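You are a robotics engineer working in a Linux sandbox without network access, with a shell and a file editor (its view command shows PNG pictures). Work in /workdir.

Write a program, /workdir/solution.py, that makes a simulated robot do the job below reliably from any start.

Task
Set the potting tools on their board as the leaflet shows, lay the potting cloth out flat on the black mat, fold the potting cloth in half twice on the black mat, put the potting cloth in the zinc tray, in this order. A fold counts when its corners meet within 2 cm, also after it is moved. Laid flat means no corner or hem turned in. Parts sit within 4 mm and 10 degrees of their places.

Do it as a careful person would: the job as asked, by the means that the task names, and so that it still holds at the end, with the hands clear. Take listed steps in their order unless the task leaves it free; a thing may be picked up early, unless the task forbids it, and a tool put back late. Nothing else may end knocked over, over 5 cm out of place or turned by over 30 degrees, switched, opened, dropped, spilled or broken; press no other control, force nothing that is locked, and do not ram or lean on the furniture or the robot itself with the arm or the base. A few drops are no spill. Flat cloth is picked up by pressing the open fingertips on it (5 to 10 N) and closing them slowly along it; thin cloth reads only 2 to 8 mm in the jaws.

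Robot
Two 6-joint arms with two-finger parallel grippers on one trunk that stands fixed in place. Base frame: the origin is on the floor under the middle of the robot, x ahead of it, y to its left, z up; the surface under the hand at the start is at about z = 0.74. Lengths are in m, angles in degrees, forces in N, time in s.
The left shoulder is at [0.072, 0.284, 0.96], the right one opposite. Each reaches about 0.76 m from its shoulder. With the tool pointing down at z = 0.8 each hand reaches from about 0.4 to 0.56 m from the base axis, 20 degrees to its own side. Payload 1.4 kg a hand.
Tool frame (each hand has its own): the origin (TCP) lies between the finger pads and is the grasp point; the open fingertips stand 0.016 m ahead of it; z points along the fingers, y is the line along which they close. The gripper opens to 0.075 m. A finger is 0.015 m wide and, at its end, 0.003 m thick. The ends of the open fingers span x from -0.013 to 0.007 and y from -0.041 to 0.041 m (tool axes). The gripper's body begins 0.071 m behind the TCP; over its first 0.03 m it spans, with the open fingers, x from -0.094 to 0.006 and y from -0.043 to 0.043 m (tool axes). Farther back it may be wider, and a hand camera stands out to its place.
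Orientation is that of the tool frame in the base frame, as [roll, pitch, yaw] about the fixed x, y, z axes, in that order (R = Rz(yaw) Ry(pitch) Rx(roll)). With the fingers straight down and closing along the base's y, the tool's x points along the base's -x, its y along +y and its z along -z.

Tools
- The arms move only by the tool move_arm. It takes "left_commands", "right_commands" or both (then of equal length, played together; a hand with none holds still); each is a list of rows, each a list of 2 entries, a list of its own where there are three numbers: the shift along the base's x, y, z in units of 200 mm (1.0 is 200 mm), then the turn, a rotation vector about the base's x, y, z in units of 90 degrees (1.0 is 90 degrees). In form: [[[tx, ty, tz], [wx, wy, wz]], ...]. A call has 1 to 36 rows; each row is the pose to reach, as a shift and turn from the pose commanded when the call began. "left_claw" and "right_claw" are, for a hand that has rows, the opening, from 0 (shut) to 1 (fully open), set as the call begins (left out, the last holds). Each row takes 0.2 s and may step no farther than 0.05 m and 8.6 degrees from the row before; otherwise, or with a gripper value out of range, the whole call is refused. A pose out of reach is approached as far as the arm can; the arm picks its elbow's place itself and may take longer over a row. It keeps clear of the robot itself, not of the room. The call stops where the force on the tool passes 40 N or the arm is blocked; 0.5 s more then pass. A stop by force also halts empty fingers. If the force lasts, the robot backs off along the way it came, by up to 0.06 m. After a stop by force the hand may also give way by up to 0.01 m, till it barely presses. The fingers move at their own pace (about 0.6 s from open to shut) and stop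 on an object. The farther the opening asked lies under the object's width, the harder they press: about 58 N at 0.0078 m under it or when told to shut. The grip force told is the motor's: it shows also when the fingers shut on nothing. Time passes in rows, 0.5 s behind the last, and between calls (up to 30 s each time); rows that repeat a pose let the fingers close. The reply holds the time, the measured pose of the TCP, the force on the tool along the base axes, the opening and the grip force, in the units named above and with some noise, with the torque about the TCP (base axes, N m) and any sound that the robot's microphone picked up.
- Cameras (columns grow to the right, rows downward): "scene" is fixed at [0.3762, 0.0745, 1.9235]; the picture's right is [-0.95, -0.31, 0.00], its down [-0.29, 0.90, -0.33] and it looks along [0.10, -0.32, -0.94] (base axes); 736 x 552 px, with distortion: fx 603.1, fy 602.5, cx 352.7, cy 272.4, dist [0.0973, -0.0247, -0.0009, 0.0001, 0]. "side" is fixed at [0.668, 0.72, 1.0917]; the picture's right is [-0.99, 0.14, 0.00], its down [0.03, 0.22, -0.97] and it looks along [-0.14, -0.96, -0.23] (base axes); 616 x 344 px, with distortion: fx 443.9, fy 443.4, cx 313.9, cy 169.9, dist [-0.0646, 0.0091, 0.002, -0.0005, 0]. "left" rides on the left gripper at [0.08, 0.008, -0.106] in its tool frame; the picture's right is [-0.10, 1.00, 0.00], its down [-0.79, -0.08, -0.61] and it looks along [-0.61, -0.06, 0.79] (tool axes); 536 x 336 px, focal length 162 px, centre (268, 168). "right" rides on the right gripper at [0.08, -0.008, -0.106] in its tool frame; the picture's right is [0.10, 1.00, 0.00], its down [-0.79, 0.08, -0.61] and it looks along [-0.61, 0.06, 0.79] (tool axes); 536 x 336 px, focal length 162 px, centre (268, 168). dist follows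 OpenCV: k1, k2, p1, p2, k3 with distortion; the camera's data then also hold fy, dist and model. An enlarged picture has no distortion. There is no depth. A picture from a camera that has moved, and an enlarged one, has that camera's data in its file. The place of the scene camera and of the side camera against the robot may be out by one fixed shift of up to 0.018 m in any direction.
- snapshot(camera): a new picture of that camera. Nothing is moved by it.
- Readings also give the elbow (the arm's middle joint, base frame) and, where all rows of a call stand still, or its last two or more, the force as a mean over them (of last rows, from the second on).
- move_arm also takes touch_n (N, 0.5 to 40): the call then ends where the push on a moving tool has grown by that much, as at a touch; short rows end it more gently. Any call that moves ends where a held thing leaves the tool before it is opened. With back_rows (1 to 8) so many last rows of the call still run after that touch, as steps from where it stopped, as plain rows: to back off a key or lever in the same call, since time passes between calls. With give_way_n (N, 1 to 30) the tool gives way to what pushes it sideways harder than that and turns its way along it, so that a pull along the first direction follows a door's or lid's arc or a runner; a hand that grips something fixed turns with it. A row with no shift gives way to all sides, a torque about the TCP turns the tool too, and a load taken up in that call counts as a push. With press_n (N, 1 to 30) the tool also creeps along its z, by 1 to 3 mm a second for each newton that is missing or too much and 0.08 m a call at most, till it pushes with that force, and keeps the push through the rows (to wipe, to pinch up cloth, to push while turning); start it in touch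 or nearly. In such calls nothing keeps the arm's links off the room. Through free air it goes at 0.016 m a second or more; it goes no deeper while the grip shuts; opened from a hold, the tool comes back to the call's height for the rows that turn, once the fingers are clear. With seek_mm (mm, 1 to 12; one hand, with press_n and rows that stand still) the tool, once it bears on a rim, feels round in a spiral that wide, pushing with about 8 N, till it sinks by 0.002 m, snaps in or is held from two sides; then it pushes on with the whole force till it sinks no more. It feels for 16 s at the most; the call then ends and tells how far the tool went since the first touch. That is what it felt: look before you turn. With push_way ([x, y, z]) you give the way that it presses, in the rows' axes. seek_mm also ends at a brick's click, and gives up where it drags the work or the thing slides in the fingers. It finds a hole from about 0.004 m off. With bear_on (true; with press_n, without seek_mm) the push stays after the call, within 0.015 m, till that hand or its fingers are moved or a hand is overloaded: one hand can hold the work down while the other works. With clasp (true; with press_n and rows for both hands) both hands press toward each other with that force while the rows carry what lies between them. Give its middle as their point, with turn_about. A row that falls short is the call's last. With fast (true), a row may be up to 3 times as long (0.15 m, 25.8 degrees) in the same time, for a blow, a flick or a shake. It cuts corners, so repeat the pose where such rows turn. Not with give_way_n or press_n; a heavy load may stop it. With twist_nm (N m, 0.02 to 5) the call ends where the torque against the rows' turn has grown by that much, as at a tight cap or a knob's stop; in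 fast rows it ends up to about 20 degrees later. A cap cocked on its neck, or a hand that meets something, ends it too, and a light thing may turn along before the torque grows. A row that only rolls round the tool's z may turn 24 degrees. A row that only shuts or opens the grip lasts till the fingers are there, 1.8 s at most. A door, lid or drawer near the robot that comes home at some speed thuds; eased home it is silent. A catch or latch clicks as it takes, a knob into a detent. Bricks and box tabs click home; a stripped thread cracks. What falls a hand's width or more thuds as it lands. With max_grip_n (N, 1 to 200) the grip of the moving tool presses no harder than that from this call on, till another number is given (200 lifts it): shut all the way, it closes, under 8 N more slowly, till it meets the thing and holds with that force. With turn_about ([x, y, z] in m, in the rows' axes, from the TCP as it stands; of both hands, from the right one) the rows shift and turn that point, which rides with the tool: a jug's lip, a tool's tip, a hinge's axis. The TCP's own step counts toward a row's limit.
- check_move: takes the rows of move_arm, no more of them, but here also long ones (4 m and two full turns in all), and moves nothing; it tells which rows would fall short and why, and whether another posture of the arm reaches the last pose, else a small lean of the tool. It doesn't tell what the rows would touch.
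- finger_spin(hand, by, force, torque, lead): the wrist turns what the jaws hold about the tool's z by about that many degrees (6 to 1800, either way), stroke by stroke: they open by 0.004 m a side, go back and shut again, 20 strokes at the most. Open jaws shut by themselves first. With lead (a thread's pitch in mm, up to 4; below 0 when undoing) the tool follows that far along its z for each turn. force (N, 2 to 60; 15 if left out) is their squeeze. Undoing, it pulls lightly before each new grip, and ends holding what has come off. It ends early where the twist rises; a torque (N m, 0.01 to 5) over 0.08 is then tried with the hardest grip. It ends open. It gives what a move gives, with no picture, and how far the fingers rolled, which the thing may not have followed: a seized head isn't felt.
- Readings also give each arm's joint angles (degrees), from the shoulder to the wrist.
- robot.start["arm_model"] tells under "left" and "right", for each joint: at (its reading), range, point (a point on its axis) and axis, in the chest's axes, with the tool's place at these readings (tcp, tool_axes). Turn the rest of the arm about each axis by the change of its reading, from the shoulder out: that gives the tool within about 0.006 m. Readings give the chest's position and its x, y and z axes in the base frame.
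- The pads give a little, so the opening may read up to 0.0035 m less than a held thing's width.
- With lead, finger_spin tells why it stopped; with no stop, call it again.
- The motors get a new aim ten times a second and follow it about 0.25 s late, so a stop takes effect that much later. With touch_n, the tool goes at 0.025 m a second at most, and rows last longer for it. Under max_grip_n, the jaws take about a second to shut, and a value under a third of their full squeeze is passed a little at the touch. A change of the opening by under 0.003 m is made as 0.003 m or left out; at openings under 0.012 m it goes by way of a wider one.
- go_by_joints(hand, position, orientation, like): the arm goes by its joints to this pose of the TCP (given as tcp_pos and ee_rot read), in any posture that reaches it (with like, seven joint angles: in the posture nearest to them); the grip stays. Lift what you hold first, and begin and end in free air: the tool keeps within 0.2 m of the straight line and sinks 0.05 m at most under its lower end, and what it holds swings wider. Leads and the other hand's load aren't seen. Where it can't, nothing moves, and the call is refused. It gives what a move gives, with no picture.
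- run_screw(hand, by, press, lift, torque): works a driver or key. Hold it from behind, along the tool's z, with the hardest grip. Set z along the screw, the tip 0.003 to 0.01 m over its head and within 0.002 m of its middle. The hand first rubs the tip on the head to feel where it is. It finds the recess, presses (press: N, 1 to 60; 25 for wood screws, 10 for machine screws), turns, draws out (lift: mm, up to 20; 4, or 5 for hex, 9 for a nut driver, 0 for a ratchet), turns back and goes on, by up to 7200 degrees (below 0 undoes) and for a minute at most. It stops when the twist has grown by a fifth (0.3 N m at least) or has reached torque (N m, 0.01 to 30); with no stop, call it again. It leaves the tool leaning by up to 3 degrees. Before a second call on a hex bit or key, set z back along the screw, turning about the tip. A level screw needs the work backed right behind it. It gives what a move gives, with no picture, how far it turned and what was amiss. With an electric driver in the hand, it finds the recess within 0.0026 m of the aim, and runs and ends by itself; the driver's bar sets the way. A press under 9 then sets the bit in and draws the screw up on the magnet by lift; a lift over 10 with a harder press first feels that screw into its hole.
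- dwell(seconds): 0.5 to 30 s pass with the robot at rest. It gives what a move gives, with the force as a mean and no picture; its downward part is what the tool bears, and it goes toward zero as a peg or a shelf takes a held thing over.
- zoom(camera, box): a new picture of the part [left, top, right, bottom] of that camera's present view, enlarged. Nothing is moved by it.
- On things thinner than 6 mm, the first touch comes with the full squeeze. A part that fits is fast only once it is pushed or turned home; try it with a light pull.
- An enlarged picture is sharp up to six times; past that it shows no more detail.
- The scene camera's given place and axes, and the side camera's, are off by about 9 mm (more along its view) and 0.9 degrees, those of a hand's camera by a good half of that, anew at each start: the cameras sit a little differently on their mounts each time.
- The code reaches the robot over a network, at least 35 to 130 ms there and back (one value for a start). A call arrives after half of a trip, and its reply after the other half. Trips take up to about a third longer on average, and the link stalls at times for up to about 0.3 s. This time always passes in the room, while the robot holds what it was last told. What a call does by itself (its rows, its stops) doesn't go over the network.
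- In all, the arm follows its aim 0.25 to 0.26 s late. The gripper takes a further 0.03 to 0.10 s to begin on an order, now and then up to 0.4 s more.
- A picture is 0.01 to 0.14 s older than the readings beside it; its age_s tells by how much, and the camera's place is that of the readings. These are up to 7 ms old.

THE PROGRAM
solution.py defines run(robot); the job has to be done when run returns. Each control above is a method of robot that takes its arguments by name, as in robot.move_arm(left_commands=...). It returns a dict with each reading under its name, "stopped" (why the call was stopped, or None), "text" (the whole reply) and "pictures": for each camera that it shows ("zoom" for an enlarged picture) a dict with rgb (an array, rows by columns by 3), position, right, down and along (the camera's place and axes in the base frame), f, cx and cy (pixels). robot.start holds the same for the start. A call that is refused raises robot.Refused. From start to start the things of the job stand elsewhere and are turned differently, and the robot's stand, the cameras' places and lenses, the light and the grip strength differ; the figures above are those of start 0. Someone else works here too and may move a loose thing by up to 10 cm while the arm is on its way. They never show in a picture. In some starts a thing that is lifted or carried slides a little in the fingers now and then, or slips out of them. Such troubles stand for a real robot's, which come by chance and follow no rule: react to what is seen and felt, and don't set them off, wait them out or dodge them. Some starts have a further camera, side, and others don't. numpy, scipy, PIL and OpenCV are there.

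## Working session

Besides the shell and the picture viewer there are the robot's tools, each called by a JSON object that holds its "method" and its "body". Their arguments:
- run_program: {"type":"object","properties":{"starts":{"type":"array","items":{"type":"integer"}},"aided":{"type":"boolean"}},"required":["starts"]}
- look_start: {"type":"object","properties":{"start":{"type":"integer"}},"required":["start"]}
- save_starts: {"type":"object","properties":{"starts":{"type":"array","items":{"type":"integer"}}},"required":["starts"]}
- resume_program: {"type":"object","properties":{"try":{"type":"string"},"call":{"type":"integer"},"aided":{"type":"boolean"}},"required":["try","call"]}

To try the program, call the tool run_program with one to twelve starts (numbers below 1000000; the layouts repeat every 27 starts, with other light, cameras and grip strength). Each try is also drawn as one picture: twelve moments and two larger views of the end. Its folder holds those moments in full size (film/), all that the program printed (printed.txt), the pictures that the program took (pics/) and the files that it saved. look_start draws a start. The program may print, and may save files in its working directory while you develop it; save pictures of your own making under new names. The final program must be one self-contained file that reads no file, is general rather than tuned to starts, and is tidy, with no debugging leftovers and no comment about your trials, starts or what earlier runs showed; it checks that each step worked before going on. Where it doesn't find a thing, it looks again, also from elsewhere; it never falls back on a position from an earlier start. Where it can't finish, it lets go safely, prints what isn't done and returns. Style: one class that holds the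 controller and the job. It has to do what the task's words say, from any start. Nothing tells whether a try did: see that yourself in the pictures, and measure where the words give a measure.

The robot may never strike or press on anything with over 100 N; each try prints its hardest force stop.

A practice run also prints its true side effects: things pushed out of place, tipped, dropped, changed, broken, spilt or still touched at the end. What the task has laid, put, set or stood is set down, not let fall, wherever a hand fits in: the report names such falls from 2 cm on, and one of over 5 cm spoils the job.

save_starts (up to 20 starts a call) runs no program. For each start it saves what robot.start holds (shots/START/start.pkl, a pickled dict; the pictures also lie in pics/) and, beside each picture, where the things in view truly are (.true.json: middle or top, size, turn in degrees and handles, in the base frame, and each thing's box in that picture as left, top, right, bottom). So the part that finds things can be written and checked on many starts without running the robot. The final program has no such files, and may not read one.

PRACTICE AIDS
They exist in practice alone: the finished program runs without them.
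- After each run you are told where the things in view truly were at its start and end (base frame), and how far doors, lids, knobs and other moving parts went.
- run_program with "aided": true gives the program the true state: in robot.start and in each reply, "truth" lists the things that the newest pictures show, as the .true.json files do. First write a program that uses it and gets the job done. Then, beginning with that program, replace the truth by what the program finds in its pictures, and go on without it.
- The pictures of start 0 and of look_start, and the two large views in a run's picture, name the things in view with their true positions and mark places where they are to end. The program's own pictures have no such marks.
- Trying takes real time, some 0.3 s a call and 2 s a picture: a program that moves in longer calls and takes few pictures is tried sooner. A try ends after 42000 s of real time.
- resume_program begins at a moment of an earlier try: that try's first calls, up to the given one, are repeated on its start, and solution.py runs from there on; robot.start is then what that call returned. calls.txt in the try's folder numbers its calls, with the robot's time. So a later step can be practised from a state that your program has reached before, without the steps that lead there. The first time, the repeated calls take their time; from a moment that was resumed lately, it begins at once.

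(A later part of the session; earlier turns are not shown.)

{"method": "run_program", "body": {"starts": [224,225,226,227,228,229,230,231,232,233,234,235], "aided": false}}

```text
start 224: the program ran to its end; ended at 21 s after 12 calls; force stops 0; side effects: none; picture: runs/098_start224/film.png
truly, at the start (base frame, m): tool board middle [0.191, 0.478, 0.751], turned -102.0 degrees; red mini spade middle [0.574, -0.118, 0.754], turned 36.0 degrees; yellow mini rake middle [0.479, 0.013, 0.756], turned 36.0 degrees; blue mini brush middle [0.604, -0.164, 0.754], turned 36.0 degrees; purple mini dibber middle [0.51, -0.032, 0.755], turned 36.0 degrees; white mini fork middle [0.543, -0.074, 0.754], turned 36.0 degrees; squeeze bottle middle [0.671, -0.029, 0.808], turned -54.0 degrees; air blower middle [0.714, -0.089, 0.8], turned -54.0 degrees; sealed powder tub middle [0.628, 0.031, 0.769], turned -54.0 degrees; twine spool middle [0.584, 0.092, 0.771], turned -54.0 degrees; potting cloth middle [0.408, 0.239, 0.766], its own corners [[0.274, 0.225, 0.743], [0.392, 0.233, 0.743], [0.561, 0.218, 0.743], [0.351, 0.25, 0.77]], 19% lying open; black mat top [0.379, 0.238, 0.742], turned -45.0 degrees; kit tray top [0.58, -0.048, 0.745], turned -54.0 degrees
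truly, at the end (base frame, m): tool board middle [0.191, 0.478, 0.751], turned -102.0 degrees; red mini spade middle [0.574, -0.118, 0.754], turned 36.0 degrees; yellow mini rake middle [0.479, 0.013, 0.756], turned 36.0 degrees; blue mini brush middle [0.604, -0.164, 0.754], turned 36.0 degrees; purple mini dibber middle [0.51, -0.032, 0.755], turned 36.0 degrees; white mini fork middle [0.543, -0.074, 0.754], turned 36.0 degrees; squeeze bottle middle [0.671, -0.029, 0.808], turned -54.0 degrees; air blower middle [0.714, -0.089, 0.8], turned -54.0 degrees; sealed powder tub middle [0.628, 0.031, 0.769], turned -54.0 degrees; twine spool middle [0.584, 0.092, 0.771], turned -54.0 degrees; potting cloth middle [0.408, 0.239, 0.766], its own corners [[0.274, 0.225, 0.743], [0.392, 0.233, 0.743], [0.561, 0.218, 0.743], [0.351, 0.25, 0.77]], 19% lying open; black mat top [0.379, 0.238, 0.742], turned -45.0 degrees; kit tray top [0.58, -0.048, 0.745], turned -54.0 degrees; leaflet middle [0.364, 0.732, 0.873], turned -45.0 degrees
Not done: finding mat, board and tray; setting the tools on their board; laying out and folding the cloth and putting it in the tray

start 225: the program ran to its end; ended at 1753 s after 1020 calls; force stops 1, the hardest at 42 N; side effects: none; picture: runs/098_start225/film.png
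truly, at the start (base frame, m): tool board middle [0.521, 0.43, 0.752], turned 169.0 degrees; red mini spade middle [0.52, -0.365, 0.753], turned 73.0 degrees; yellow mini rake middle [0.365, -0.318, 0.754], turned 73.0 degrees; blue mini brush middle [0.571, -0.383, 0.753], turned 73.0 degrees; purple mini dibber middle [0.416, -0.334, 0.753], turned 73.0 degrees; white mini fork middle [0.469, -0.349, 0.753], turned 73.0 degrees; squeeze bottle middle [0.543, -0.236, 0.807], turned -17.0 degrees; air blower middle [0.613, -0.258, 0.8], turned -17.0 degrees; sealed powder tub middle [0.472, -0.214, 0.767], turned -17.0 degrees; twine spool middle [0.401, -0.191, 0.769], turned -17.0 degrees; potting cloth middle [0.445, 0.136, 0.766], its own corners [[0.351, 0.218, 0.743], [0.434, 0.151, 0.743], [0.53, 0.026, 0.744], [0.39, 0.205, 0.759]], 19% lying open; kit tray top [0.482, -0.306, 0.744], turned -17.0 degrees; zinc tray middle [0.482, -0.306, 0.748], turned -17.0 degrees
truly, at the end (base frame, m): tool board middle [0.535, 0.453, 0.751], turned 173.0 degrees; red mini spade middle [0.56, 0.601, 0.763], turned 174.0 degrees; yellow mini rake middle [0.554, 0.56, 0.765], turned 173.0 degrees; blue mini brush middle [0.55, 0.521, 0.764], turned 173.0 degrees; purple mini dibber middle [0.545, 0.481, 0.764], turned 173.0 degrees; white mini fork middle [0.539, 0.442, 0.764], turned 173.0 degrees; squeeze bottle middle [0.561, 0.313, 0.813], turned -13.0 degrees; air blower middle [0.477, 0.326, 0.806], turned -9.0 degrees; sealed powder tub middle [0.57, 0.382, 0.773], turned -8.0 degrees; twine spool middle [0.486, 0.393, 0.775], turned -8.0 degrees; potting cloth middle [0.476, -0.303, 0.747], its own corners [[0.429, -0.185, 0.748], [0.431, -0.185, 0.747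], [0.427, -0.193, 0.745], [0.425, -0.194, 0.752]], 27% lying open; black mat top [0.486, 0.15, 0.742], turned -90.0 degrees; kit tray top [0.482, -0.306, 0.744], turned -17.0 degrees
The job is done.

start 226: the program ran to its end; ended at 1403 s after 1229 calls; force stops 2, the hardest at 40 N; side effects: none; picture: runs/098_start226/film.png
truly, at the start (base frame, m): tool board middle [0.452, 0.5, 0.751], turned 11.0 degrees; red mini spade middle [0.416, -0.09, 0.754], turned -85.0 degrees; yellow mini rake middle [0.577, -0.075, 0.756], turned -85.0 degrees; blue mini brush middle [0.362, -0.092, 0.754], turned -85.0 degrees; purple mini dibber middle [0.523, -0.079, 0.755], turned -85.0 degrees; white mini fork middle [0.469, -0.086, 0.755], turned -85.0 degrees; squeeze bottle middle [0.443, -0.219, 0.807], turned -175.0 degrees; air blower middle [0.37, -0.225, 0.8], turned -175.0 degrees; sealed powder tub middle [0.517, -0.212, 0.768], turned -175.0 degrees; twine spool middle [0.591, -0.206, 0.77], turned -175.0 degrees; potting cloth middle [0.389, 0.174, 0.764], its own corners [[0.319, 0.276, 0.745], [0.376, 0.201, 0.743], [0.467, 0.073, 0.743], [0.32, 0.233, 0.773]], 20% lying open; kit tray top [0.473, -0.13, 0.745], turned -175.0 degrees; zinc tray middle [0.473, -0.13, 0.749], turned -175.0 degrees
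truly, at the end (base frame, m): tool board middle [0.468, 0.516, 0.751], turned 10.0 degrees; red mini spade middle [0.487, 0.369, 0.765], turned 10.0 degrees; yellow mini rake middle [0.479, 0.408, 0.766], turned 10.0 degrees; blue mini brush middle [0.471, 0.447, 0.765], turned 10.0 degrees; purple mini dibber middle [0.465, 0.487, 0.765], turned 10.0 degrees; white mini fork middle [0.485, -0.149, 0.754], turned -86.0 degrees; squeeze bottle middle [0.403, 0.644, 0.811], turned 11.0 degrees; air blower middle [0.458, 0.826, 0.762], turned 13.0 degrees; sealed powder tub middle [0.415, 0.574, 0.772], turned -61.0 degrees; twine spool middle [0.498, 0.589, 0.774], turned 4.0 degrees; potting cloth middle [0.389, 0.174, 0.764], its own corners [[0.319, 0.276, 0.745], [0.376, 0.201, 0.743], [0.467, 0.073, 0.743], [0.32, 0.233, 0.773]], 20% lying open; kit tray top [0.471, -0.132, 0.745], turned -177.0 degrees
Not done: setting the tools on their board; laying out and folding the cloth and putting it in the tray

start 227: the program ran to its end; ended at 1772 s after 1095 calls; force stops 0; side effects: none; picture: runs/098_start227/film.png
truly, at the start (base frame, m): tool board middle [0.431, 0.502, 0.751], turned -140.0 degrees; red mini spade middle [0.599, -0.289, 0.754], turned 140.0 degrees; yellow mini rake middle [0.496, -0.414, 0.755], turned 140.0 degrees; blue mini brush middle [0.636, -0.249, 0.754], turned 140.0 degrees; purple mini dibber middle [0.531, -0.373, 0.754], turned 140.0 degrees; white mini fork middle [0.564, -0.33, 0.754], turned 140.0 degrees; squeeze bottle middle [0.489, -0.219, 0.808], turned 50.0 degrees; air blower middle [0.536, -0.162, 0.802], turned 50.0 degrees; sealed powder tub middle [0.441, -0.275, 0.769],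 turned 50.0 degrees; twine spool middle [0.393, -0.332, 0.77], turned 50.0 degrees; potting cloth middle [0.427, 0.146, 0.763], its own corners [[0.363, 0.236, 0.753], [0.424, 0.151, 0.743], [0.502, 0.017, 0.743], [0.423, 0.231, 0.748]], 18% lying open; black mat top [0.436, 0.1, 0.742], turned -90.0 degrees; kit tray top [0.53, -0.301, 0.745], turned 50.0 degrees; zinc tray middle [0.53, -0.301, 0.749], turned 50.0 degrees
truly, at the end (base frame, m): tool board middle [0.431, 0.503, 0.751], turned -140.0 degrees; red mini spade middle [0.34, 0.621, 0.763], turned -141.0 degrees; yellow mini rake middle [0.367, 0.592, 0.765], turned -140.0 degrees; blue mini brush middle [0.394, 0.561, 0.764], turned -138.0 degrees; purple mini dibber middle [0.417, 0.53, 0.764], turned -140.0 degrees; white mini fork middle [0.44, 0.497, 0.764], turned -140.0 degrees; squeeze bottle middle [0.548, 0.426, 0.812], turned -141.0 degrees; air blower middle [0.485, 0.373, 0.806], turned -139.0 degrees; sealed powder tub middle [0.506, 0.479, 0.773], turned -140.0 degrees; twine spool middle [0.441, 0.424, 0.774], turned -139.0 degrees; potting cloth middle [0.512, -0.307, 0.748], its own corners [[0.505, -0.179, 0.748], [0.514, -0.183, 0.749], [0.505, -0.185, 0.756], [0.502, -0.185, 0.747]], 27% lying open; black mat top [0.436, 0.1, 0.742], turned -90.0 degrees; kit tray top [0.513, -0.305, 0.745], turned 50.0 degrees
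The job is done.

start 228: the program ran to its end; ended at 2191 s after 1302 calls; force stops 0; side effects: none; picture: runs/098_start228/film.png
truly, at the start (base frame, m): tool board middle [0.394, 0.416, 0.751], turned 128.0 degrees; red mini spade middle [0.436, -0.219, 0.754], turned -123.0 degrees; yellow mini rake middle [0.574, -0.305, 0.755], turned -123.0 degrees; blue mini brush middle [0.392, -0.188, 0.755], turned -123.0 degrees; purple mini dibber middle [0.528, -0.276, 0.754], turned -123.0 degrees; white mini fork middle [0.482, -0.249, 0.754], turned -123.0 degrees; squeeze bottle middle [0.381, -0.339, 0.808], turned 147.0 degrees; air blower middle [0.318, -0.299, 0.801], turned 147.0 degrees; sealed powder tub middle [0.443, -0.378, 0.768], turned 147.0 degrees; twine spool middle [0.505, -0.418, 0.769], turned 147.0 degrees; potting cloth middle [0.521, 0.046, 0.768], its own corners [[0.431, 0.112, 0.759], [0.511, 0.044, 0.743], [0.631, -0.031, 0.746], [0.46, 0.081, 0.789]], 18% lying open; black mat top [0.436, 0.1, 0.742], turned -90.0 degrees; kit tray top [0.457, -0.287, 0.745], turned 147.0 degrees; zinc tray middle [0.457, -0.287, 0.749], turned 147.0 degrees
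truly, at the end (base frame, m): tool board middle [0.404, 0.446, 0.751], turned 126.0 degrees; red mini spade middle [0.529, 0.532, 0.764], turned 126.0 degrees; yellow mini rake middle [0.496, 0.506, 0.765], turned 127.0 degrees; blue mini brush middle [0.466, 0.483, 0.764], turned 126.0 degrees; purple mini dibber middle [0.433, 0.46, 0.764], turned 125.0 degrees; white mini fork middle [0.399, 0.437, 0.764], turned 126.0 degrees; squeeze bottle middle [0.318, 0.333, 0.813], turned 123.0 degrees; air blower middle [0.268, 0.401, 0.805], turned 124.0 degrees; sealed powder tub middle [0.374, 0.374, 0.773], turned 124.0 degrees; twine spool middle [0.326, 0.441, 0.774], turned 157.0 degrees; potting cloth middle [0.454, -0.285, 0.748], its own corners [[0.434, -0.163, 0.75], [0.438, -0.174, 0.767], [0.438, -0.161, 0.755], [0.442, -0.159, 0.749]], 27% lying open; black mat top [0.436, 0.1, 0.742], turned -90.0 degrees; kit tray top [0.456, -0.287, 0.745], turned 149.0 degrees
The job is done.

start 229: the program ran to its end; ended at 1687 s after 1001 calls; force stops 0; side effects: none; picture: runs/098_start229/film.png
truly, at the start (base frame, m): tool board middle [0.419, 0.427, 0.75], turned -46.0 degrees; red mini spade middle [0.375, -0.384, 0.754], turned -20.0 degrees; yellow mini rake middle [0.428, -0.231, 0.756], turned -20.0 degrees; blue mini brush middle [0.355, -0.434, 0.754], turned -19.0 degrees; purple mini dibber middle [0.409, -0.282, 0.755], turned -20.0 degrees; white mini fork middle [0.393, -0.334, 0.754], turned -20.0 degrees; squeeze bottle middle [0.503, -0.412, 0.808], turned -110.0 degrees; air blower middle [0.479, -0.482, 0.8], turned -110.0 degrees; sealed powder tub middle [0.528, -0.342, 0.769], turned -110.0 degrees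; twine spool middle [0.553, -0.273, 0.771], turned -110.0 degrees; potting cloth middle [0.432, 0.008, 0.764], its own corners [[0.34, 0.112, 0.747], [0.425, 0.008, 0.743], [0.529, -0.088, 0.743], [0.39, 0.084, 0.769]], 22% lying open; black mat top [0.436, 0.0, 0.742], turned -90.0 degrees; kit tray top [0.436, -0.349, 0.745], turned -110.0 degrees; zinc tray middle [0.436, -0.349, 0.749], turned -110.0 degrees
truly, at the end (base frame, m): tool board middle [0.418, 0.427, 0.75], turned -46.0 degrees; red mini spade middle [0.307, 0.327, 0.763], turned -46.0 degrees; yellow mini rake middle [0.334, 0.355, 0.764], turned -45.0 degrees; blue mini brush middle [0.364, 0.386, 0.763], turned -46.0 degrees; purple mini dibber middle [0.393, 0.413, 0.763], turned -46.0 degrees; white mini fork middle [0.423, 0.439, 0.763], turned -46.0 degrees; squeeze bottle middle [0.487, 0.552, 0.811], turned -47.0 degrees; air blower middle [0.543, 0.493, 0.804], turned -45.0 degrees; sealed powder tub middle [0.436, 0.505, 0.772], turned -45.0 degrees; twine spool middle [0.494, 0.444, 0.773], turned -45.0 degrees; potting cloth middle [0.432, -0.346, 0.749], its own corners [[0.388, -0.231, 0.747], [0.388, -0.229, 0.752], [0.396, -0.227, 0.752], [0.393, -0.227, 0.747]], 27% lying open; black mat top [0.436, 0.0, 0.742], turned -90.0 degrees; kit tray top [0.441, -0.353, 0.745], turned -109.0 degrees
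The job is done.

start 230: the program ran to its end; ended at 2079 s after 1254 calls; force stops 1, the hardest at 43 N; side effects: none; picture: runs/098_start230/film.png
truly, at the start (base frame, m): tool board middle [0.468, 0.238, 0.751], turned -7.0 degrees; red mini spade middle [0.476, -0.426, 0.753], turned -112.0 degrees; yellow mini rake middle [0.627, -0.484, 0.754], turned -112.0 degrees; blue mini brush middle [0.426, -0.404, 0.753], turned -112.0 degrees; purple mini dibber middle [0.577, -0.464, 0.753], turned -112.0 degrees; white mini fork middle [0.526, -0.446, 0.753], turned -112.0 degrees; squeeze bottle middle [0.443, -0.553, 0.807], turned 158.0 degrees; air blower middle [0.375, -0.526, 0.8], turned 158.0 degrees; sealed powder tub middle [0.512, -0.581, 0.767], turned 158.0 degrees; twine spool middle [0.581, -0.608, 0.769], turned 158.0 degrees; potting cloth middle [0.546, -0.122, 0.766], its own corners [[0.459, -0.045, 0.765], [0.528, -0.105, 0.743], [0.641, -0.213, 0.743], [0.498, -0.048, 0.78]], 19% lying open; black mat top [0.486, -0.05, 0.742], turned -90.0 degrees; kit tray top [0.509, -0.488, 0.744], turned 158.0 degrees; zinc tray middle [0.509, -0.488, 0.748], turned 158.0 degrees
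truly, at the end (base frame, m): tool board middle [0.469, 0.261, 0.751], turned -8.0 degrees; red mini spade middle [0.442, 0.116, 0.765], turned -8.0 degrees; yellow mini rake middle [0.446, 0.156, 0.766], turned -8.0 degrees; blue mini brush middle [0.45, 0.195, 0.765], turned -8.0 degrees; purple mini dibber middle [0.458, 0.235, 0.765], turned -8.0 degrees; white mini fork middle [0.466, 0.274, 0.764], turned -8.0 degrees; squeeze bottle middle [0.448, 0.403, 0.811], turned -13.0 degrees; air blower middle [0.53, 0.391, 0.804], turned -11.0 degrees; sealed powder tub middle [0.439, 0.334, 0.772], turned -6.0 degrees; twine spool middle [0.519, 0.322, 0.774], turned -6.0 degrees; potting cloth middle [0.504, -0.485, 0.747], its own corners [[0.456, -0.369, 0.745], [0.464, -0.366, 0.746], [0.461, -0.367, 0.75], [0.459, -0.372, 0.752]], 27% lying open; black mat top [0.486, -0.05, 0.742], turned -90.0 degrees; kit tray top [0.509, -0.488, 0.744], turned 158.0 degrees
The job is done.

start 231: the program ran to its end; ended at 1759 s after 1053 calls; force stops 0; side effects: none; picture: runs/098_start231/film.png
truly, at the start (base frame, m): tool board middle [0.48, 0.474, 0.751], turned -18.0 degrees; red mini spade middle [0.518, -0.341, 0.754], turned 47.0 degrees; yellow mini rake middle [0.399, -0.231, 0.756], turned 47.0 degrees; blue mini brush middle [0.556, -0.38, 0.754], turned 47.0 degrees; purple mini dibber middle [0.438, -0.268, 0.754], turned 47.0 degrees; white mini fork middle [0.479, -0.304, 0.754], turned 47.0 degrees; squeeze bottle middle [0.595, -0.235, 0.808], turned -43.0 degrees; air blower middle [0.649, -0.285, 0.801], turned -43.0 degrees; sealed powder tub middle [0.541, -0.184, 0.769], turned -43.0 degrees; twine spool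 middle [0.487, -0.133, 0.771], turned -43.0 degrees; potting cloth middle [0.537, 0.123, 0.771], its own corners [[0.449, 0.182, 0.758], [0.531, 0.113, 0.743], [0.652, 0.045, 0.743], [0.47, 0.192, 0.779]], 17% lying open; black mat top [0.486, 0.15, 0.742], turned -90.0 degrees; kit tray top [0.51, -0.271, 0.745], turned -43.0 degrees; zinc tray middle [0.51, -0.271, 0.749], turned -43.0 degrees
truly, at the end (base frame, m): tool board middle [0.491, 0.518, 0.751], turned -14.0 degrees; red mini spade middle [0.451, 0.375, 0.765], turned -14.0 degrees; yellow mini rake middle [0.458, 0.411, 0.766], turned -14.0 degrees; blue mini brush middle [0.466, 0.45, 0.765], turned -14.0 degrees; purple mini dibber middle [0.478, 0.491, 0.764], turned -13.0 degrees; white mini fork middle [0.491, 0.53, 0.764], turned -14.0 degrees; squeeze bottle middle [0.484, 0.662, 0.811], turned -15.0 degrees; air blower middle [0.565, 0.642, 0.804], turned -14.0 degrees; sealed powder tub middle [0.467, 0.594, 0.772], turned -16.0 degrees; twine spool middle [0.549, 0.572, 0.774], turned -14.0 degrees; potting cloth middle [0.519, -0.279, 0.748], its own corners [[0.504, -0.156, 0.748], [0.509, -0.157, 0.748], [0.5, -0.161, 0.761], [0.502, -0.157, 0.746]], 27% lying open; black mat top [0.486, 0.15, 0.742], turned -90.0 degrees; kit tray top [0.509, -0.28, 0.745], turned -44.0 degrees
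The job is done.

start 232: the program ran to its end; ended at 2380 s after 1411 calls; force stops 1, the hardest at 46 N; side effects: none; picture: runs/098_start232/film.png
truly, at the start (base frame, m): tool board middle [0.379, 0.268, 0.751], turned 43.0 degrees; red mini spade middle [0.453, -0.461, 0.753], turned 154.0 degrees; yellow mini rake middle [0.383, -0.607, 0.754], turned 154.0 degrees; blue mini brush middle [0.479, -0.413, 0.753], turned 154.0 degrees; purple mini dibber middle [0.407, -0.558, 0.753], turned 154.0 degrees; white mini fork middle [0.429, -0.509, 0.753], turned 154.0 degrees; squeeze bottle middle [0.329, -0.418, 0.807], turned 64.0 degrees; air blower middle [0.362, -0.352, 0.8], turned 64.0 degrees; sealed powder tub middle [0.296, -0.485, 0.767], turned 64.0 degrees; twine spool middle [0.264, -0.551, 0.769], turned 64.0 degrees; potting cloth middle [0.444, -0.108, 0.768], its own corners [[0.386, 0.001, 0.75], [0.437, -0.094, 0.743], [0.509, -0.23, 0.746], [0.403, -0.024, 0.778]], 19% lying open; black mat top [0.386, -0.05, 0.742], turned -90.0 degrees; kit tray top [0.389, -0.489, 0.744], turned 64.0 degrees; zinc tray middle [0.389, -0.489, 0.748], turned 64.0 degrees
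truly, at the end (base frame, m): tool board middle [0.394, 0.292, 0.751], turned 40.0 degrees; red mini spade middle [0.486, 0.175, 0.765], turned 40.0 degrees; yellow mini rake middle [0.459, 0.206, 0.766], turned 40.0 degrees; blue mini brush middle [0.434, 0.234, 0.765], turned 40.0 degrees; purple mini dibber middle [0.409, 0.266, 0.764], turned 40.0 degrees; white mini fork middle [0.385, 0.298, 0.764], turned 40.0 degrees; squeeze bottle middle [0.276, 0.372, 0.812], turned 35.0 degrees; air blower middle [0.341, 0.425, 0.804], turned 35.0 degrees; sealed powder tub middle [0.321, 0.318, 0.773], turned 37.0 degrees; twine spool middle [0.386, 0.37, 0.774], turned 34.0 degrees; potting cloth middle [0.383, -0.49, 0.748], its own corners [[0.347, -0.373, 0.745], [0.357, -0.368, 0.751], [0.354, -0.368, 0.752], [0.351, -0.368, 0.753]], 27% lying open; black mat top [0.386, -0.05, 0.742], turned -90.0 degrees; kit tray top [0.389, -0.489, 0.744], turned 64.0 degrees
The job is done.

start 233: the program ran to its end; ended at 3210 s after 1840 calls; force stops 0; side effects: none; picture: runs/098_start233/film.png
truly, at the start (base frame, m): tool board middle [0.461, 0.298, 0.751], turned -112.0 degrees; red mini spade middle [0.61, -0.527, 0.753], turned 103.0 degrees; yellow mini rake middle [0.453, -0.564, 0.754], turned 103.0 degrees; blue mini brush middle [0.663, -0.517, 0.753], turned 103.0 degrees; purple mini dibber middle [0.505, -0.552, 0.753], turned 103.0 degrees; white mini fork middle [0.558, -0.538, 0.753], turned 103.0 degrees; squeeze bottle middle [0.565, -0.403, 0.807], turned 13.0 degrees; air blower middle [0.637, -0.387, 0.8], turned 13.0 degrees; sealed powder tub middle [0.493, -0.42, 0.767], turned 13.0 degrees; twine spool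 middle [0.421, -0.436, 0.769], turned 13.0 degrees; potting cloth middle [0.507, -0.035, 0.765], its own corners [[0.425, 0.06, 0.743], [0.491, -0.026, 0.743], [0.563, -0.165, 0.743], [0.447, 0.042, 0.751]], 19% lying open; black mat top [0.486, -0.05, 0.742], turned -90.0 degrees; kit tray top [0.548, -0.494, 0.744], turned 13.0 degrees; zinc tray middle [0.548, -0.494, 0.748], turned 13.0 degrees
truly, at the end (base frame, m): tool board middle [0.468, 0.314, 0.751], turned -112.0 degrees; red mini spade middle [0.33, 0.376, 0.764], turned -112.0 degrees; yellow mini rake middle [0.367, 0.361, 0.765], turned -113.0 degrees; blue mini brush middle [0.406, 0.349, 0.764], turned -112.0 degrees; purple mini dibber middle [0.444, 0.33, 0.764], turned -112.0 degrees; white mini fork middle [0.481, 0.316, 0.764], turned -111.0 degrees; squeeze bottle middle [0.609, 0.301, 0.812], turned -118.0 degrees; air blower middle [0.579, 0.225, 0.806], turned -108.0 degrees; sealed powder tub middle [0.543, 0.328, 0.772], turned -114.0 degrees; twine spool middle [0.515, 0.249, 0.774], turned -113.0 degrees; potting cloth middle [0.548, -0.49, 0.747], its own corners [[0.582, -0.375, 0.76], [0.587, -0.372, 0.745], [0.592, -0.372, 0.746], [0.596, -0.378, 0.747]], 27% lying open; black mat top [0.486, -0.05, 0.742], turned -90.0 degrees; kit tray top [0.548, -0.494, 0.744], turned 13.0 degrees
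The job is done.

start 234: the program ran to its end; ended at 1645 s after 999 calls; force stops 0; side effects: none; picture: runs/098_start234/film.png
truly, at the start (base frame, m): tool board middle [0.394, 0.494, 0.75], turned 87.0 degrees; red mini spade middle [0.426, -0.37, 0.753], turned 89.0 degrees; yellow mini rake middle [0.264, -0.369, 0.754], turned 89.0 degrees; blue mini brush middle [0.48, -0.372, 0.753], turned 89.0 degrees; purple mini dibber middle [0.318, -0.37, 0.753], turned 89.0 degrees; white mini fork middle [0.372, -0.369, 0.753], turned 89.0 degrees; squeeze bottle middle [0.411, -0.239, 0.807], turned -1.0 degrees; air blower middle [0.484, -0.24, 0.8], turned -1.0 degrees; sealed powder tub middle [0.337, -0.238, 0.767], turned -1.0 degrees; twine spool middle [0.263, -0.237, 0.769], turned -1.0 degrees; potting cloth middle [0.454, 0.105, 0.769], its own corners [[0.371, 0.161, 0.763], [0.446, 0.096, 0.743], [0.565, 0.02, 0.743], [0.392, 0.13, 0.783]], 17% lying open; black mat top [0.386, 0.15, 0.742], turned -90.0 degrees; kit tray top [0.373, -0.324, 0.744], turned -1.0 degrees; zinc tray middle [0.373, -0.324, 0.748], turned -1.0 degrees
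truly, at the end (base frame, m): tool board middle [0.393, 0.494, 0.75], turned 87.0 degrees; red mini spade middle [0.545, 0.479, 0.763], turned 87.0 degrees; yellow mini rake middle [0.501, 0.48, 0.764], turned 86.0 degrees; blue mini brush middle [0.464, 0.481, 0.763], turned 87.0 degrees; purple mini dibber middle [0.424, 0.486, 0.763], turned 85.0 degrees; white mini fork middle [0.384, 0.488, 0.763], turned 87.0 degrees; squeeze bottle middle [0.255, 0.458, 0.811], turned 97.0 degrees; air blower middle [0.259, 0.542, 0.804], turned 86.0 degrees; sealed powder tub middle [0.325, 0.454, 0.772], turned 88.0 degrees; twine spool middle [0.331, 0.539, 0.773], turned 87.0 degrees; potting cloth middle [0.382, -0.318, 0.747], its own corners [[0.455, -0.214, 0.747], [0.453, -0.214, 0.745], [0.455, -0.218, 0.757], [0.463, -0.224, 0.757]], 27% lying open; black mat top [0.386, 0.15, 0.742], turned -90.0 degrees; kit tray top [0.373, -0.324, 0.744], turned -1.0 degrees
The job is done.

start 235: the program ran to its end; ended at 1638 s after 1012 calls; force stops 0; side effects: none; picture: runs/098_start235/film.png
truly, at the start (base frame, m): tool board middle [0.506, 0.334, 0.752], turned -40.0 degrees; red mini spade middle [0.587, -0.391, 0.754], turned 59.0 degrees; yellow mini rake middle [0.447, -0.308, 0.756], turned 59.0 degrees; blue mini brush middle [0.632, -0.42, 0.754], turned 59.0 degrees; purple mini dibber middle [0.493, -0.336, 0.754], turned 59.0 degrees; white mini fork middle [0.54, -0.362, 0.754], turned 59.0 degrees; squeeze bottle middle [0.639, -0.27, 0.808], turned -31.0 degrees; air blower middle [0.703, -0.308, 0.801], turned -31.0 degrees; sealed powder tub middle [0.576, -0.232, 0.769], turned -31.0 degrees; twine spool middle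 [0.512, -0.194, 0.771], turned -31.0 degrees; potting cloth middle [0.507, 0.031, 0.766], its own corners [[0.403, 0.115, 0.743], [0.492, 0.038, 0.743], [0.601, -0.092, 0.743], [0.475, 0.079, 0.77]], 19% lying open; black mat top [0.486, 0.05, 0.742], turned -90.0 degrees; kit tray top [0.564, -0.324, 0.745], turned -31.0 degrees; zinc tray middle [0.564, -0.324, 0.749], turned -31.0 degrees
truly, at the end (base frame, m): tool board middle [0.489, 0.359, 0.751], turned -39.0 degrees; red mini spade middle [0.39, 0.246, 0.765], turned -39.0 degrees; yellow mini rake middle [0.415, 0.28, 0.766], turned -39.0 degrees; blue mini brush middle [0.439, 0.312, 0.765], turned -39.0 degrees; purple mini dibber middle [0.463, 0.34, 0.765], turned -39.0 degrees; white mini fork middle [0.491, 0.371, 0.764], turned -37.0 degrees; squeeze bottle middle [0.54, 0.493, 0.811], turned -41.0 degrees; air blower middle [0.605, 0.439, 0.805], turned -39.0 degrees; sealed powder tub middle [0.497, 0.439, 0.772], turned -39.0 degrees; twine spool middle [0.562, 0.386, 0.774], turned -38.0 degrees; potting cloth middle [0.559, -0.325, 0.748], its own corners [[0.542, -0.199, 0.748], [0.542, -0.204, 0.747], [0.54, -0.205, 0.757], [0.55, -0.203, 0.759]], 27% lying open; black mat top [0.486, 0.05, 0.742], turned -90.0 degrees; kit tray top [0.565, -0.321, 0.745], turned -30.0 degrees
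The job is done.
```

```bash
cd /workdir; ls runs/098_start224/pics; cat runs/098_start224/calls.txt; cat src/m_room.py | sed -n 1,75p; sed -n 130,261p src/b_vision.py
```

```text
000_left.json
000_left.png
000_right.json
000_right.png
000_scene.json
000_scene.png
000_side.json
000_side.png
005_scene.json
005_scene.png
007_scene.json
007_scene.png
009_scene.json
009_scene.png
011_scene.json
011_scene.png
013_scene.json
013_scene.png
1 0.8 s go_by_joints
2 1.6 s go_by_joints
3 5.2 s move_arm
4 5.3 s snapshot
5 9.4 s move_arm
6 9.5 s snapshot
7 13.2 s move_arm
8 13.3 s snapshot
9 17.0 s move_arm
10 17.0 s snapshot
11 21.0 s move_arm
12 21.0 s snapshot

    # ------------------------------------------------------------ making room on the mat

    def intrusion(self, T, half):
        """How far the board or the tray, at this pose, reaches onto the mat from its side."""
        P = apply(inverse(self.table_frame()) @ T, box_outline((0, 0), half, 0.005)[0])
        return MAT_HALF[1] - (np.sign(P[:, 1].mean()) * P[np.abs(P[:, 0]) < MAT_HALF[0] - 0.01, 1]).min(initial=1)

    def off_table(self, T, half):
        """How far the board or the tray, at this pose, is from standing safely on the table, in sight and clear of the leaflet."""
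        x, y, _ = apply(inverse(self.table_frame()), T[:3, 3])
        outline, scene = apply(T, box_outline((0, 0), half, 0.02)[0]), moved_camera(self.scene, self.scene_pose)
        leaflet = distance_to(self.furniture()["leaflet"][0], outline).min()
        return max(0.0, -0.15 - x, abs(y) - 0.6, 0.01 - leaflet) + 0.1 * max(0.85 - in_view(scene, project(scene, outline)).mean(), 0)

    def haul(self, hand, start, by):
        """Moves the tool on against a load, with the motors leading by as much as the joints trail; tells whether it got there."""
        lead, count = np.zeros(6), math.ceil(norm(by) / 0.012)
        for s in np.minimum(np.arange(1, count + 4) / count, 1):
            goal = shifted(start, s * np.asarray(by))
            q = self.angles_for(hand, goal)[0]
            stopped, miss = self.play({hand: [q + lead]}), norm(pose_change(self.where(hand), goal)[0])
            if stopped or miss > 0.04 or (s == 1 and miss < 0.003):
                break
            lead += 0.7 * (q - self.motor_angles(hand) - self.errors[hand][6:12] * self.sense[hand])
        log('   haul', hand, np.round(np.asarray(by) * 1e3), 'miss %.1f' % (miss * 1e3), np.degrees(lead).round(1), self.reading[hand + '_ft_force'])  # DEV
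        return miss < 0.006

    def plan_shove(self, by, aside=0.0):
        """How shut fingers push the board by a shift, along a line through its middle or a little aside of that."""
        way, best = unit(by), NS(cost=math.inf, by=by)
        local = way @ self.board[:3, :2]
        k = np.argmax(np.abs(local) / BOARD_HALF)
        normal, depth = self.board[:3, k] * np.sign(local[k]), BOARD_HALF[k] / abs(local[k])
        if abs(local[k]) < 0.88 or abs(aside - depth * local[1 - k]) > BOARD_HALF[1 - k] - 0.025:
            return best
        point, balls = lift_to(self.board[:3, 3] - depth * way + aside * self.board[:3, 1 - k], MAT_Z + 0.006), hand_balls(0.0)
        for hand in HANDS:
            T = tip_poses(turn(heading(point - SHOULDER[hand]) * UP) @ STANCES, point)
            T = T[T[:, 2, 2] < -0.55]
            centres = placed(T, balls[:, :3]) - point
            ahead = np.where(centres[..., 2] + point[2] < BOARD_Z + 0.4 * balls[:, 3], centres @ normal + balls[:, 3], -1)
            contact = centres[np.arange(len(T)), ahead.argmax(1)] + balls[ahead.argmax(1), 3:] * normal
            T[:, :2, 3] -= (contact + SHOVE_RUN * way)[:, :2]
            slack, room = self.pose_quality(hand, np.concatenate([T, pose(p=0.06 * UP) @ T, pose(p=SHOVE_RUN * way) @ T]), 0.0,
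                                            ("table", "board", "heap", OTHER[hand]))
            slack = np.minimum(slack.reshape(3, -1).min(0), self.angles_for(hand, pose(p=by + 0.02 * way) @ T)[1])
            room = room.reshape(3, -1).min(0)
            cost = (1 + T[:, 2, 2] + 40 * ahead.max(1) + 4 * np.maximum(0.25 - slack, 0) + 60 * np.maximum(0.03 - room, 0)
                    + 3 * (1 - abs(local[k])) + 60 * abs(aside) + 50 * ((slack < 0.04) | (room < 0.012)))
            if cost.min() < best.cost:
                best = NS(cost=float(cost.min()), hand=hand, pose=T[cost.argmin()], by=by, act=self.shove)
        return best

    def shove(self, plan):
        hand = plan.hand
        self.travel(hand, shifted(plan.pose, 0.07 * UP), 0.0, still=3)
        fit = self.fit_board(self.picture("scene"), self.board)
        log('   shove', hand, np.round(plan.by * 1e3), 'cost %.1f' % plan.cost, 'lean %.0f' % np.degrees(np.arccos(-plan.pose[2, 2])), 'share %.2f' % fit.share, fit.good)  # DEV
        if fit.share > 0.5 and not self.follow({hand: [plan.pose]}, 0.015):
            self.haul(hand, plan.pose, plan.by + SHOVE_RUN * unit(plan.by))
            self.regain_aim(hand)
        back = shifted(self.where(hand), -0.012 * unit(plan.by))
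        self.follow({hand: [back, shifted(back, 0.07 * UP)]}, 0.02, still=0)
        self.park()
        self.track_furniture(self.picture("scene"), ours=True)

    def tug(self, hand, T, by, width, lift):
        """Grips a rim or a rib of about this width at a tool pose, lifts it a little and draws it by a shift."""
        if not self.follow({hand: [T]}, 0.012, free=bool(lift)):
            self.settle(hand, T, 0.002, 2)
            self.work_jaws([hand], 0, 2, max_grip_n=45)
            log('   rim', self.gap(hand), np.round((self.where(hand) - T)[:3, 3] * 1e3, 1))  # DEV
            if 0.25 * width < self.gap(hand) < width + 0.004:
                start = self.where(hand)
        found.append((e.points[usable][good], (u + offset[:, None] * m)[good], m[good]))
    if not found:
        return NS(points=np.zeros((0, 3)), pixels=np.zeros((0, 2)), normals=np.zeros((0, 2)), tried=0)
    points, pixels, normals = (np.concatenate(x) for x in zip(*found))
    return NS(points=points, pixels=pixels, normals=normals, tried=tried)


def fit_outlines(views, spread, reaches, start=None, tolerance=1.0):
    """Fits parameters with a normal prior of this spread; views(v) lists (camera, pose, edges, hidden) to be matched."""
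    spread = np.asarray(spread, float)
    v = np.zeros(len(spread)) if start is None else np.asarray(start, float) / spread
    for reach in reaches:
        traces = [trace(cam, T, edges() if callable(edges) else edges, reach, hidden)
                  for cam, T, edges, hidden in views(v * spread)]
        scale = max(reach / 4, 0.5 * tolerance)

        def misses(w):
            return np.concatenate([((project(cam, apply(T, t.points)) - t.pixels) * t.normals).sum(1)
                                   for (cam, T, _, _), t in zip(views(w * spread), traces)])

        for _ in range(4):
            miss = misses(v)
            J = np.stack([(misses(v + 1e-3 * d) - miss) / 1e-3 for d in np.eye(len(v))], 1)
            weight = 1 / (1 + (miss / scale) ** 2) / (3 * scale) ** 2
            information = (J.T * weight) @ J + np.eye(len(v))
            v = v - np.linalg.solve(information, (J.T * weight) @ miss + v)
    good = np.abs(misses(v)) < tolerance
    return NS(v=v * spread, good=int(good.sum()), share=good.sum() / max(1, sum(t.tried for t in traces)),
              covariance=np.linalg.inv(information) * np.outer(spread, spread))


def nudged(T, v):
    """A pose turned about its own origin by v[:3] and shifted by v[3:], both along the outer axes."""
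    return pose(turn(v[:3]) @ T[:3, :3], T[:3, 3] + v[3:6])


def slid(T, v):
    return nudged(T, np.array([0, 0, v[2], v[0], v[1], 0]))


def pattern_scores(cam, pattern, poses):
    """How well a pattern of (points, colour, weight) shows at each of the poses (n x 4 x 4)."""
    total = np.zeros(len(poses))
    for points, colour, weight in pattern:
        image = likeness(cam, colour)
        for i in range(0, len(poses), 8000):
            T = poses[i:i + 8000]
            P = points @ T[:, :3, :3].transpose(0, 2, 1) + T[:, None, :3, 3]
            total[i:i + 8000] += weight * sample(image, project(cam, P)).mean(1)
    return total


def level_poses(places, yaws, base=None):
    """Every place with every heading, as n x 4 x 4 poses; base turns the thing first."""
    R = Rotation.from_rotvec(np.outer(yaws, UP)).as_matrix()
    T = np.tile(np.eye(4), (len(places), len(yaws), 1, 1))
    T[..., :3, :3] = R if base is None else R @ base
    T[..., :3, 3] = np.asarray(places)[:, None]
    return T.reshape(-1, 4, 4)


def best_match(cam, pattern, poses, step, yaw_step, keep=6):
    """The pose where a pattern shows best, refined round the best candidates, and its score."""
    scores = pattern_scores(cam, pattern, poses)
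    best = poses[np.argsort(-scores)[:keep]]
    for _ in range(3):
        step, yaw_step = step / 2, yaw_step / 2
        moves = [np.array(m) * [step, step, yaw_step] for m in itertools.product((0, -1, 1), repeat=3)]
        trials = np.array([[slid(T, m) for m in moves] for T in best])
        scores = pattern_scores(cam, pattern, trials.reshape(-1, 4, 4)).reshape(len(best), -1)
        best = trials[np.arange(len(best)), scores.argmax(1)]
    return best[scores.max(1).argmax()], float(scores.max())


def places_of_colour(cam, colour, z, step, beside=None):
    """Grid places on the level z, over the table's part of the room, where the colour shows, if need be beside another."""
    grid, image = box_grid((0.45, 0.0), (0.5, 1.05), step, z), likeness(cam, colour)
    if beside:
        image = image * (cv2.blur(likeness(cam, beside), (19, 19)) > 0.3)
    return grid[sample(image, project(cam, grid)[None])[0] > 0.4]


# ---------------------------------------------------------------- mat, board, tray and leaflet

TABLE_Z, MAT_Z, TRAY_Z, BOARD_Z = 0.74, 0.742, 0.7445, 0.7608
MAT_HALF = np.array([0.225, 0.225])
TRAY_HALF, TRAY_RIM = np.array([0.16, 0.145]), 0.012
BOARD_HALF = np.array([0.092, 0.175])
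TAGS = {"white": 0.01, "purple": -0.03, "blue": -0.07, "yellow": -0.11, "red": -0.15}
TAG_X, SLOT_X, TAG_HALF = 0.0415, -0.040, np.array([0.032, 0.008])

MAT_EDGES = [edge(*box_outline((0, 0), MAT_HALF, 0.008), "mat", "table")]
TAG_EDGES = [edge(*box_outline((TAG_X, y), TAG_HALF, 0.003), colour, "wood") for colour, y in TAGS.items()]
MAT_PATTERN = [(box_grid((0, 0), MAT_HALF - 0.01, 0.035), "mat", 2.0)] + [
    (np.vstack([box_outline((0, 0), MAT_HALF + side * margin, 0.03)[0] for margin in (0.007, 0.02)]), colour, weight)
    for side, colour, weight in ((-1, "mat", 1.0), (-1, "table", -2.0), (1, "table", 1.5), (1, "mat", -1.5))]
BOARD_PATTERN = [(box_grid((TAG_X, y), (0.024, 0), 0.016), colour, 0.16) for colour, y in TAGS.items()] + [
    (box_outline((0, 0), BOARD_HALF - 0.008, 0.03)[0], "wood", 0.6),
    (box_outline((0, 0), BOARD_HALF + 0.014, 0.03)[0], "table+mat", 0.5)]
TRAY_PATTERN = [(box_outline((0, 0), TRAY_HALF - 0.012, 0.025)[0], "zinc", 1.0),
                (box_outline((0, 0), TRAY_HALF - 0.012, 0.025)[0], "table", -1.0),
                (box_outline((0, 0), TRAY_HALF + 0.012, 0.025)[0], "zinc", -0.5),
                (box_outline((0, 0), TRAY_HALF + 0.012, 0.025)[0], "table+mat", 1.0)]


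def board_edges(cam, board):
    """The tags, and those of the board's top edges that this camera sees against the table."""
    points, normals = box_outline((0, 0), BOARD_HALF, 0.004)
    far = ((apply(inverse(board), cam.T[:3, 3]) - points) * normals).sum(1) < 0
    return TAG_EDGES + [edge(points[far], normals[far], "wood", "table+mat")]


def find_mat(cam):
    places = box_grid((0.45, 0.0), (0.24, 0.51), 0.03, MAT_Z)
    return best_match(cam, MAT_PATTERN, level_poses(places, np.radians(np.arange(0, 90, 7.5))), 0.03, 0.13, 20)


def find_board(cam, filled=()):
    """The board is sought with one of its tags, or of the handles in its filled slots, on that one's colour."""
    marks = [(colour, x) for colour in ("blue", "purple", "red", "white") for x in (TAG_X, SLOT_X)[:1 + (colour in filled)]]
    poses = np.concatenate([level_poses(places_of_colour(cam, colour, BOARD_Z, 0.01, "wood" * (colour == "white")), np.radians(np.arange(0, 360, 6)))
                            @ pose(p=[-x, -TAGS[colour], 0]) for colour, x in marks])
    pattern = BOARD_PATTERN + [(box_grid((SLOT_X, TAGS[colour]), (0.024, 0), 0.016, 0.008), colour, 0.16) for colour in filled]
    return best_match(cam, pattern, poses, 0.012, 0.1, 12) if len(poses) else (None, 0.0)


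def find_tray(cam, known=None):
    """The tray's pose and score; of its two like headings, the one nearer to a known pose's."""
    places = box_grid(*(((0.45, 0.0), (0.39, 0.9)) if known is None else (known[:2, 3], (0.16, 0.16))), 0.02, TRAY_Z + 0.008)
    yaws = np.radians(np.arange(-90, 90, 9)) + (0 if known is None else heading(known[:, 0]))
    T, score = best_match(cam, TRAY_PATTERN, level_poses(places, yaws), 0.02, 0.16, 12)
    return shifted(T, [0, 0, -0.008]), score
```

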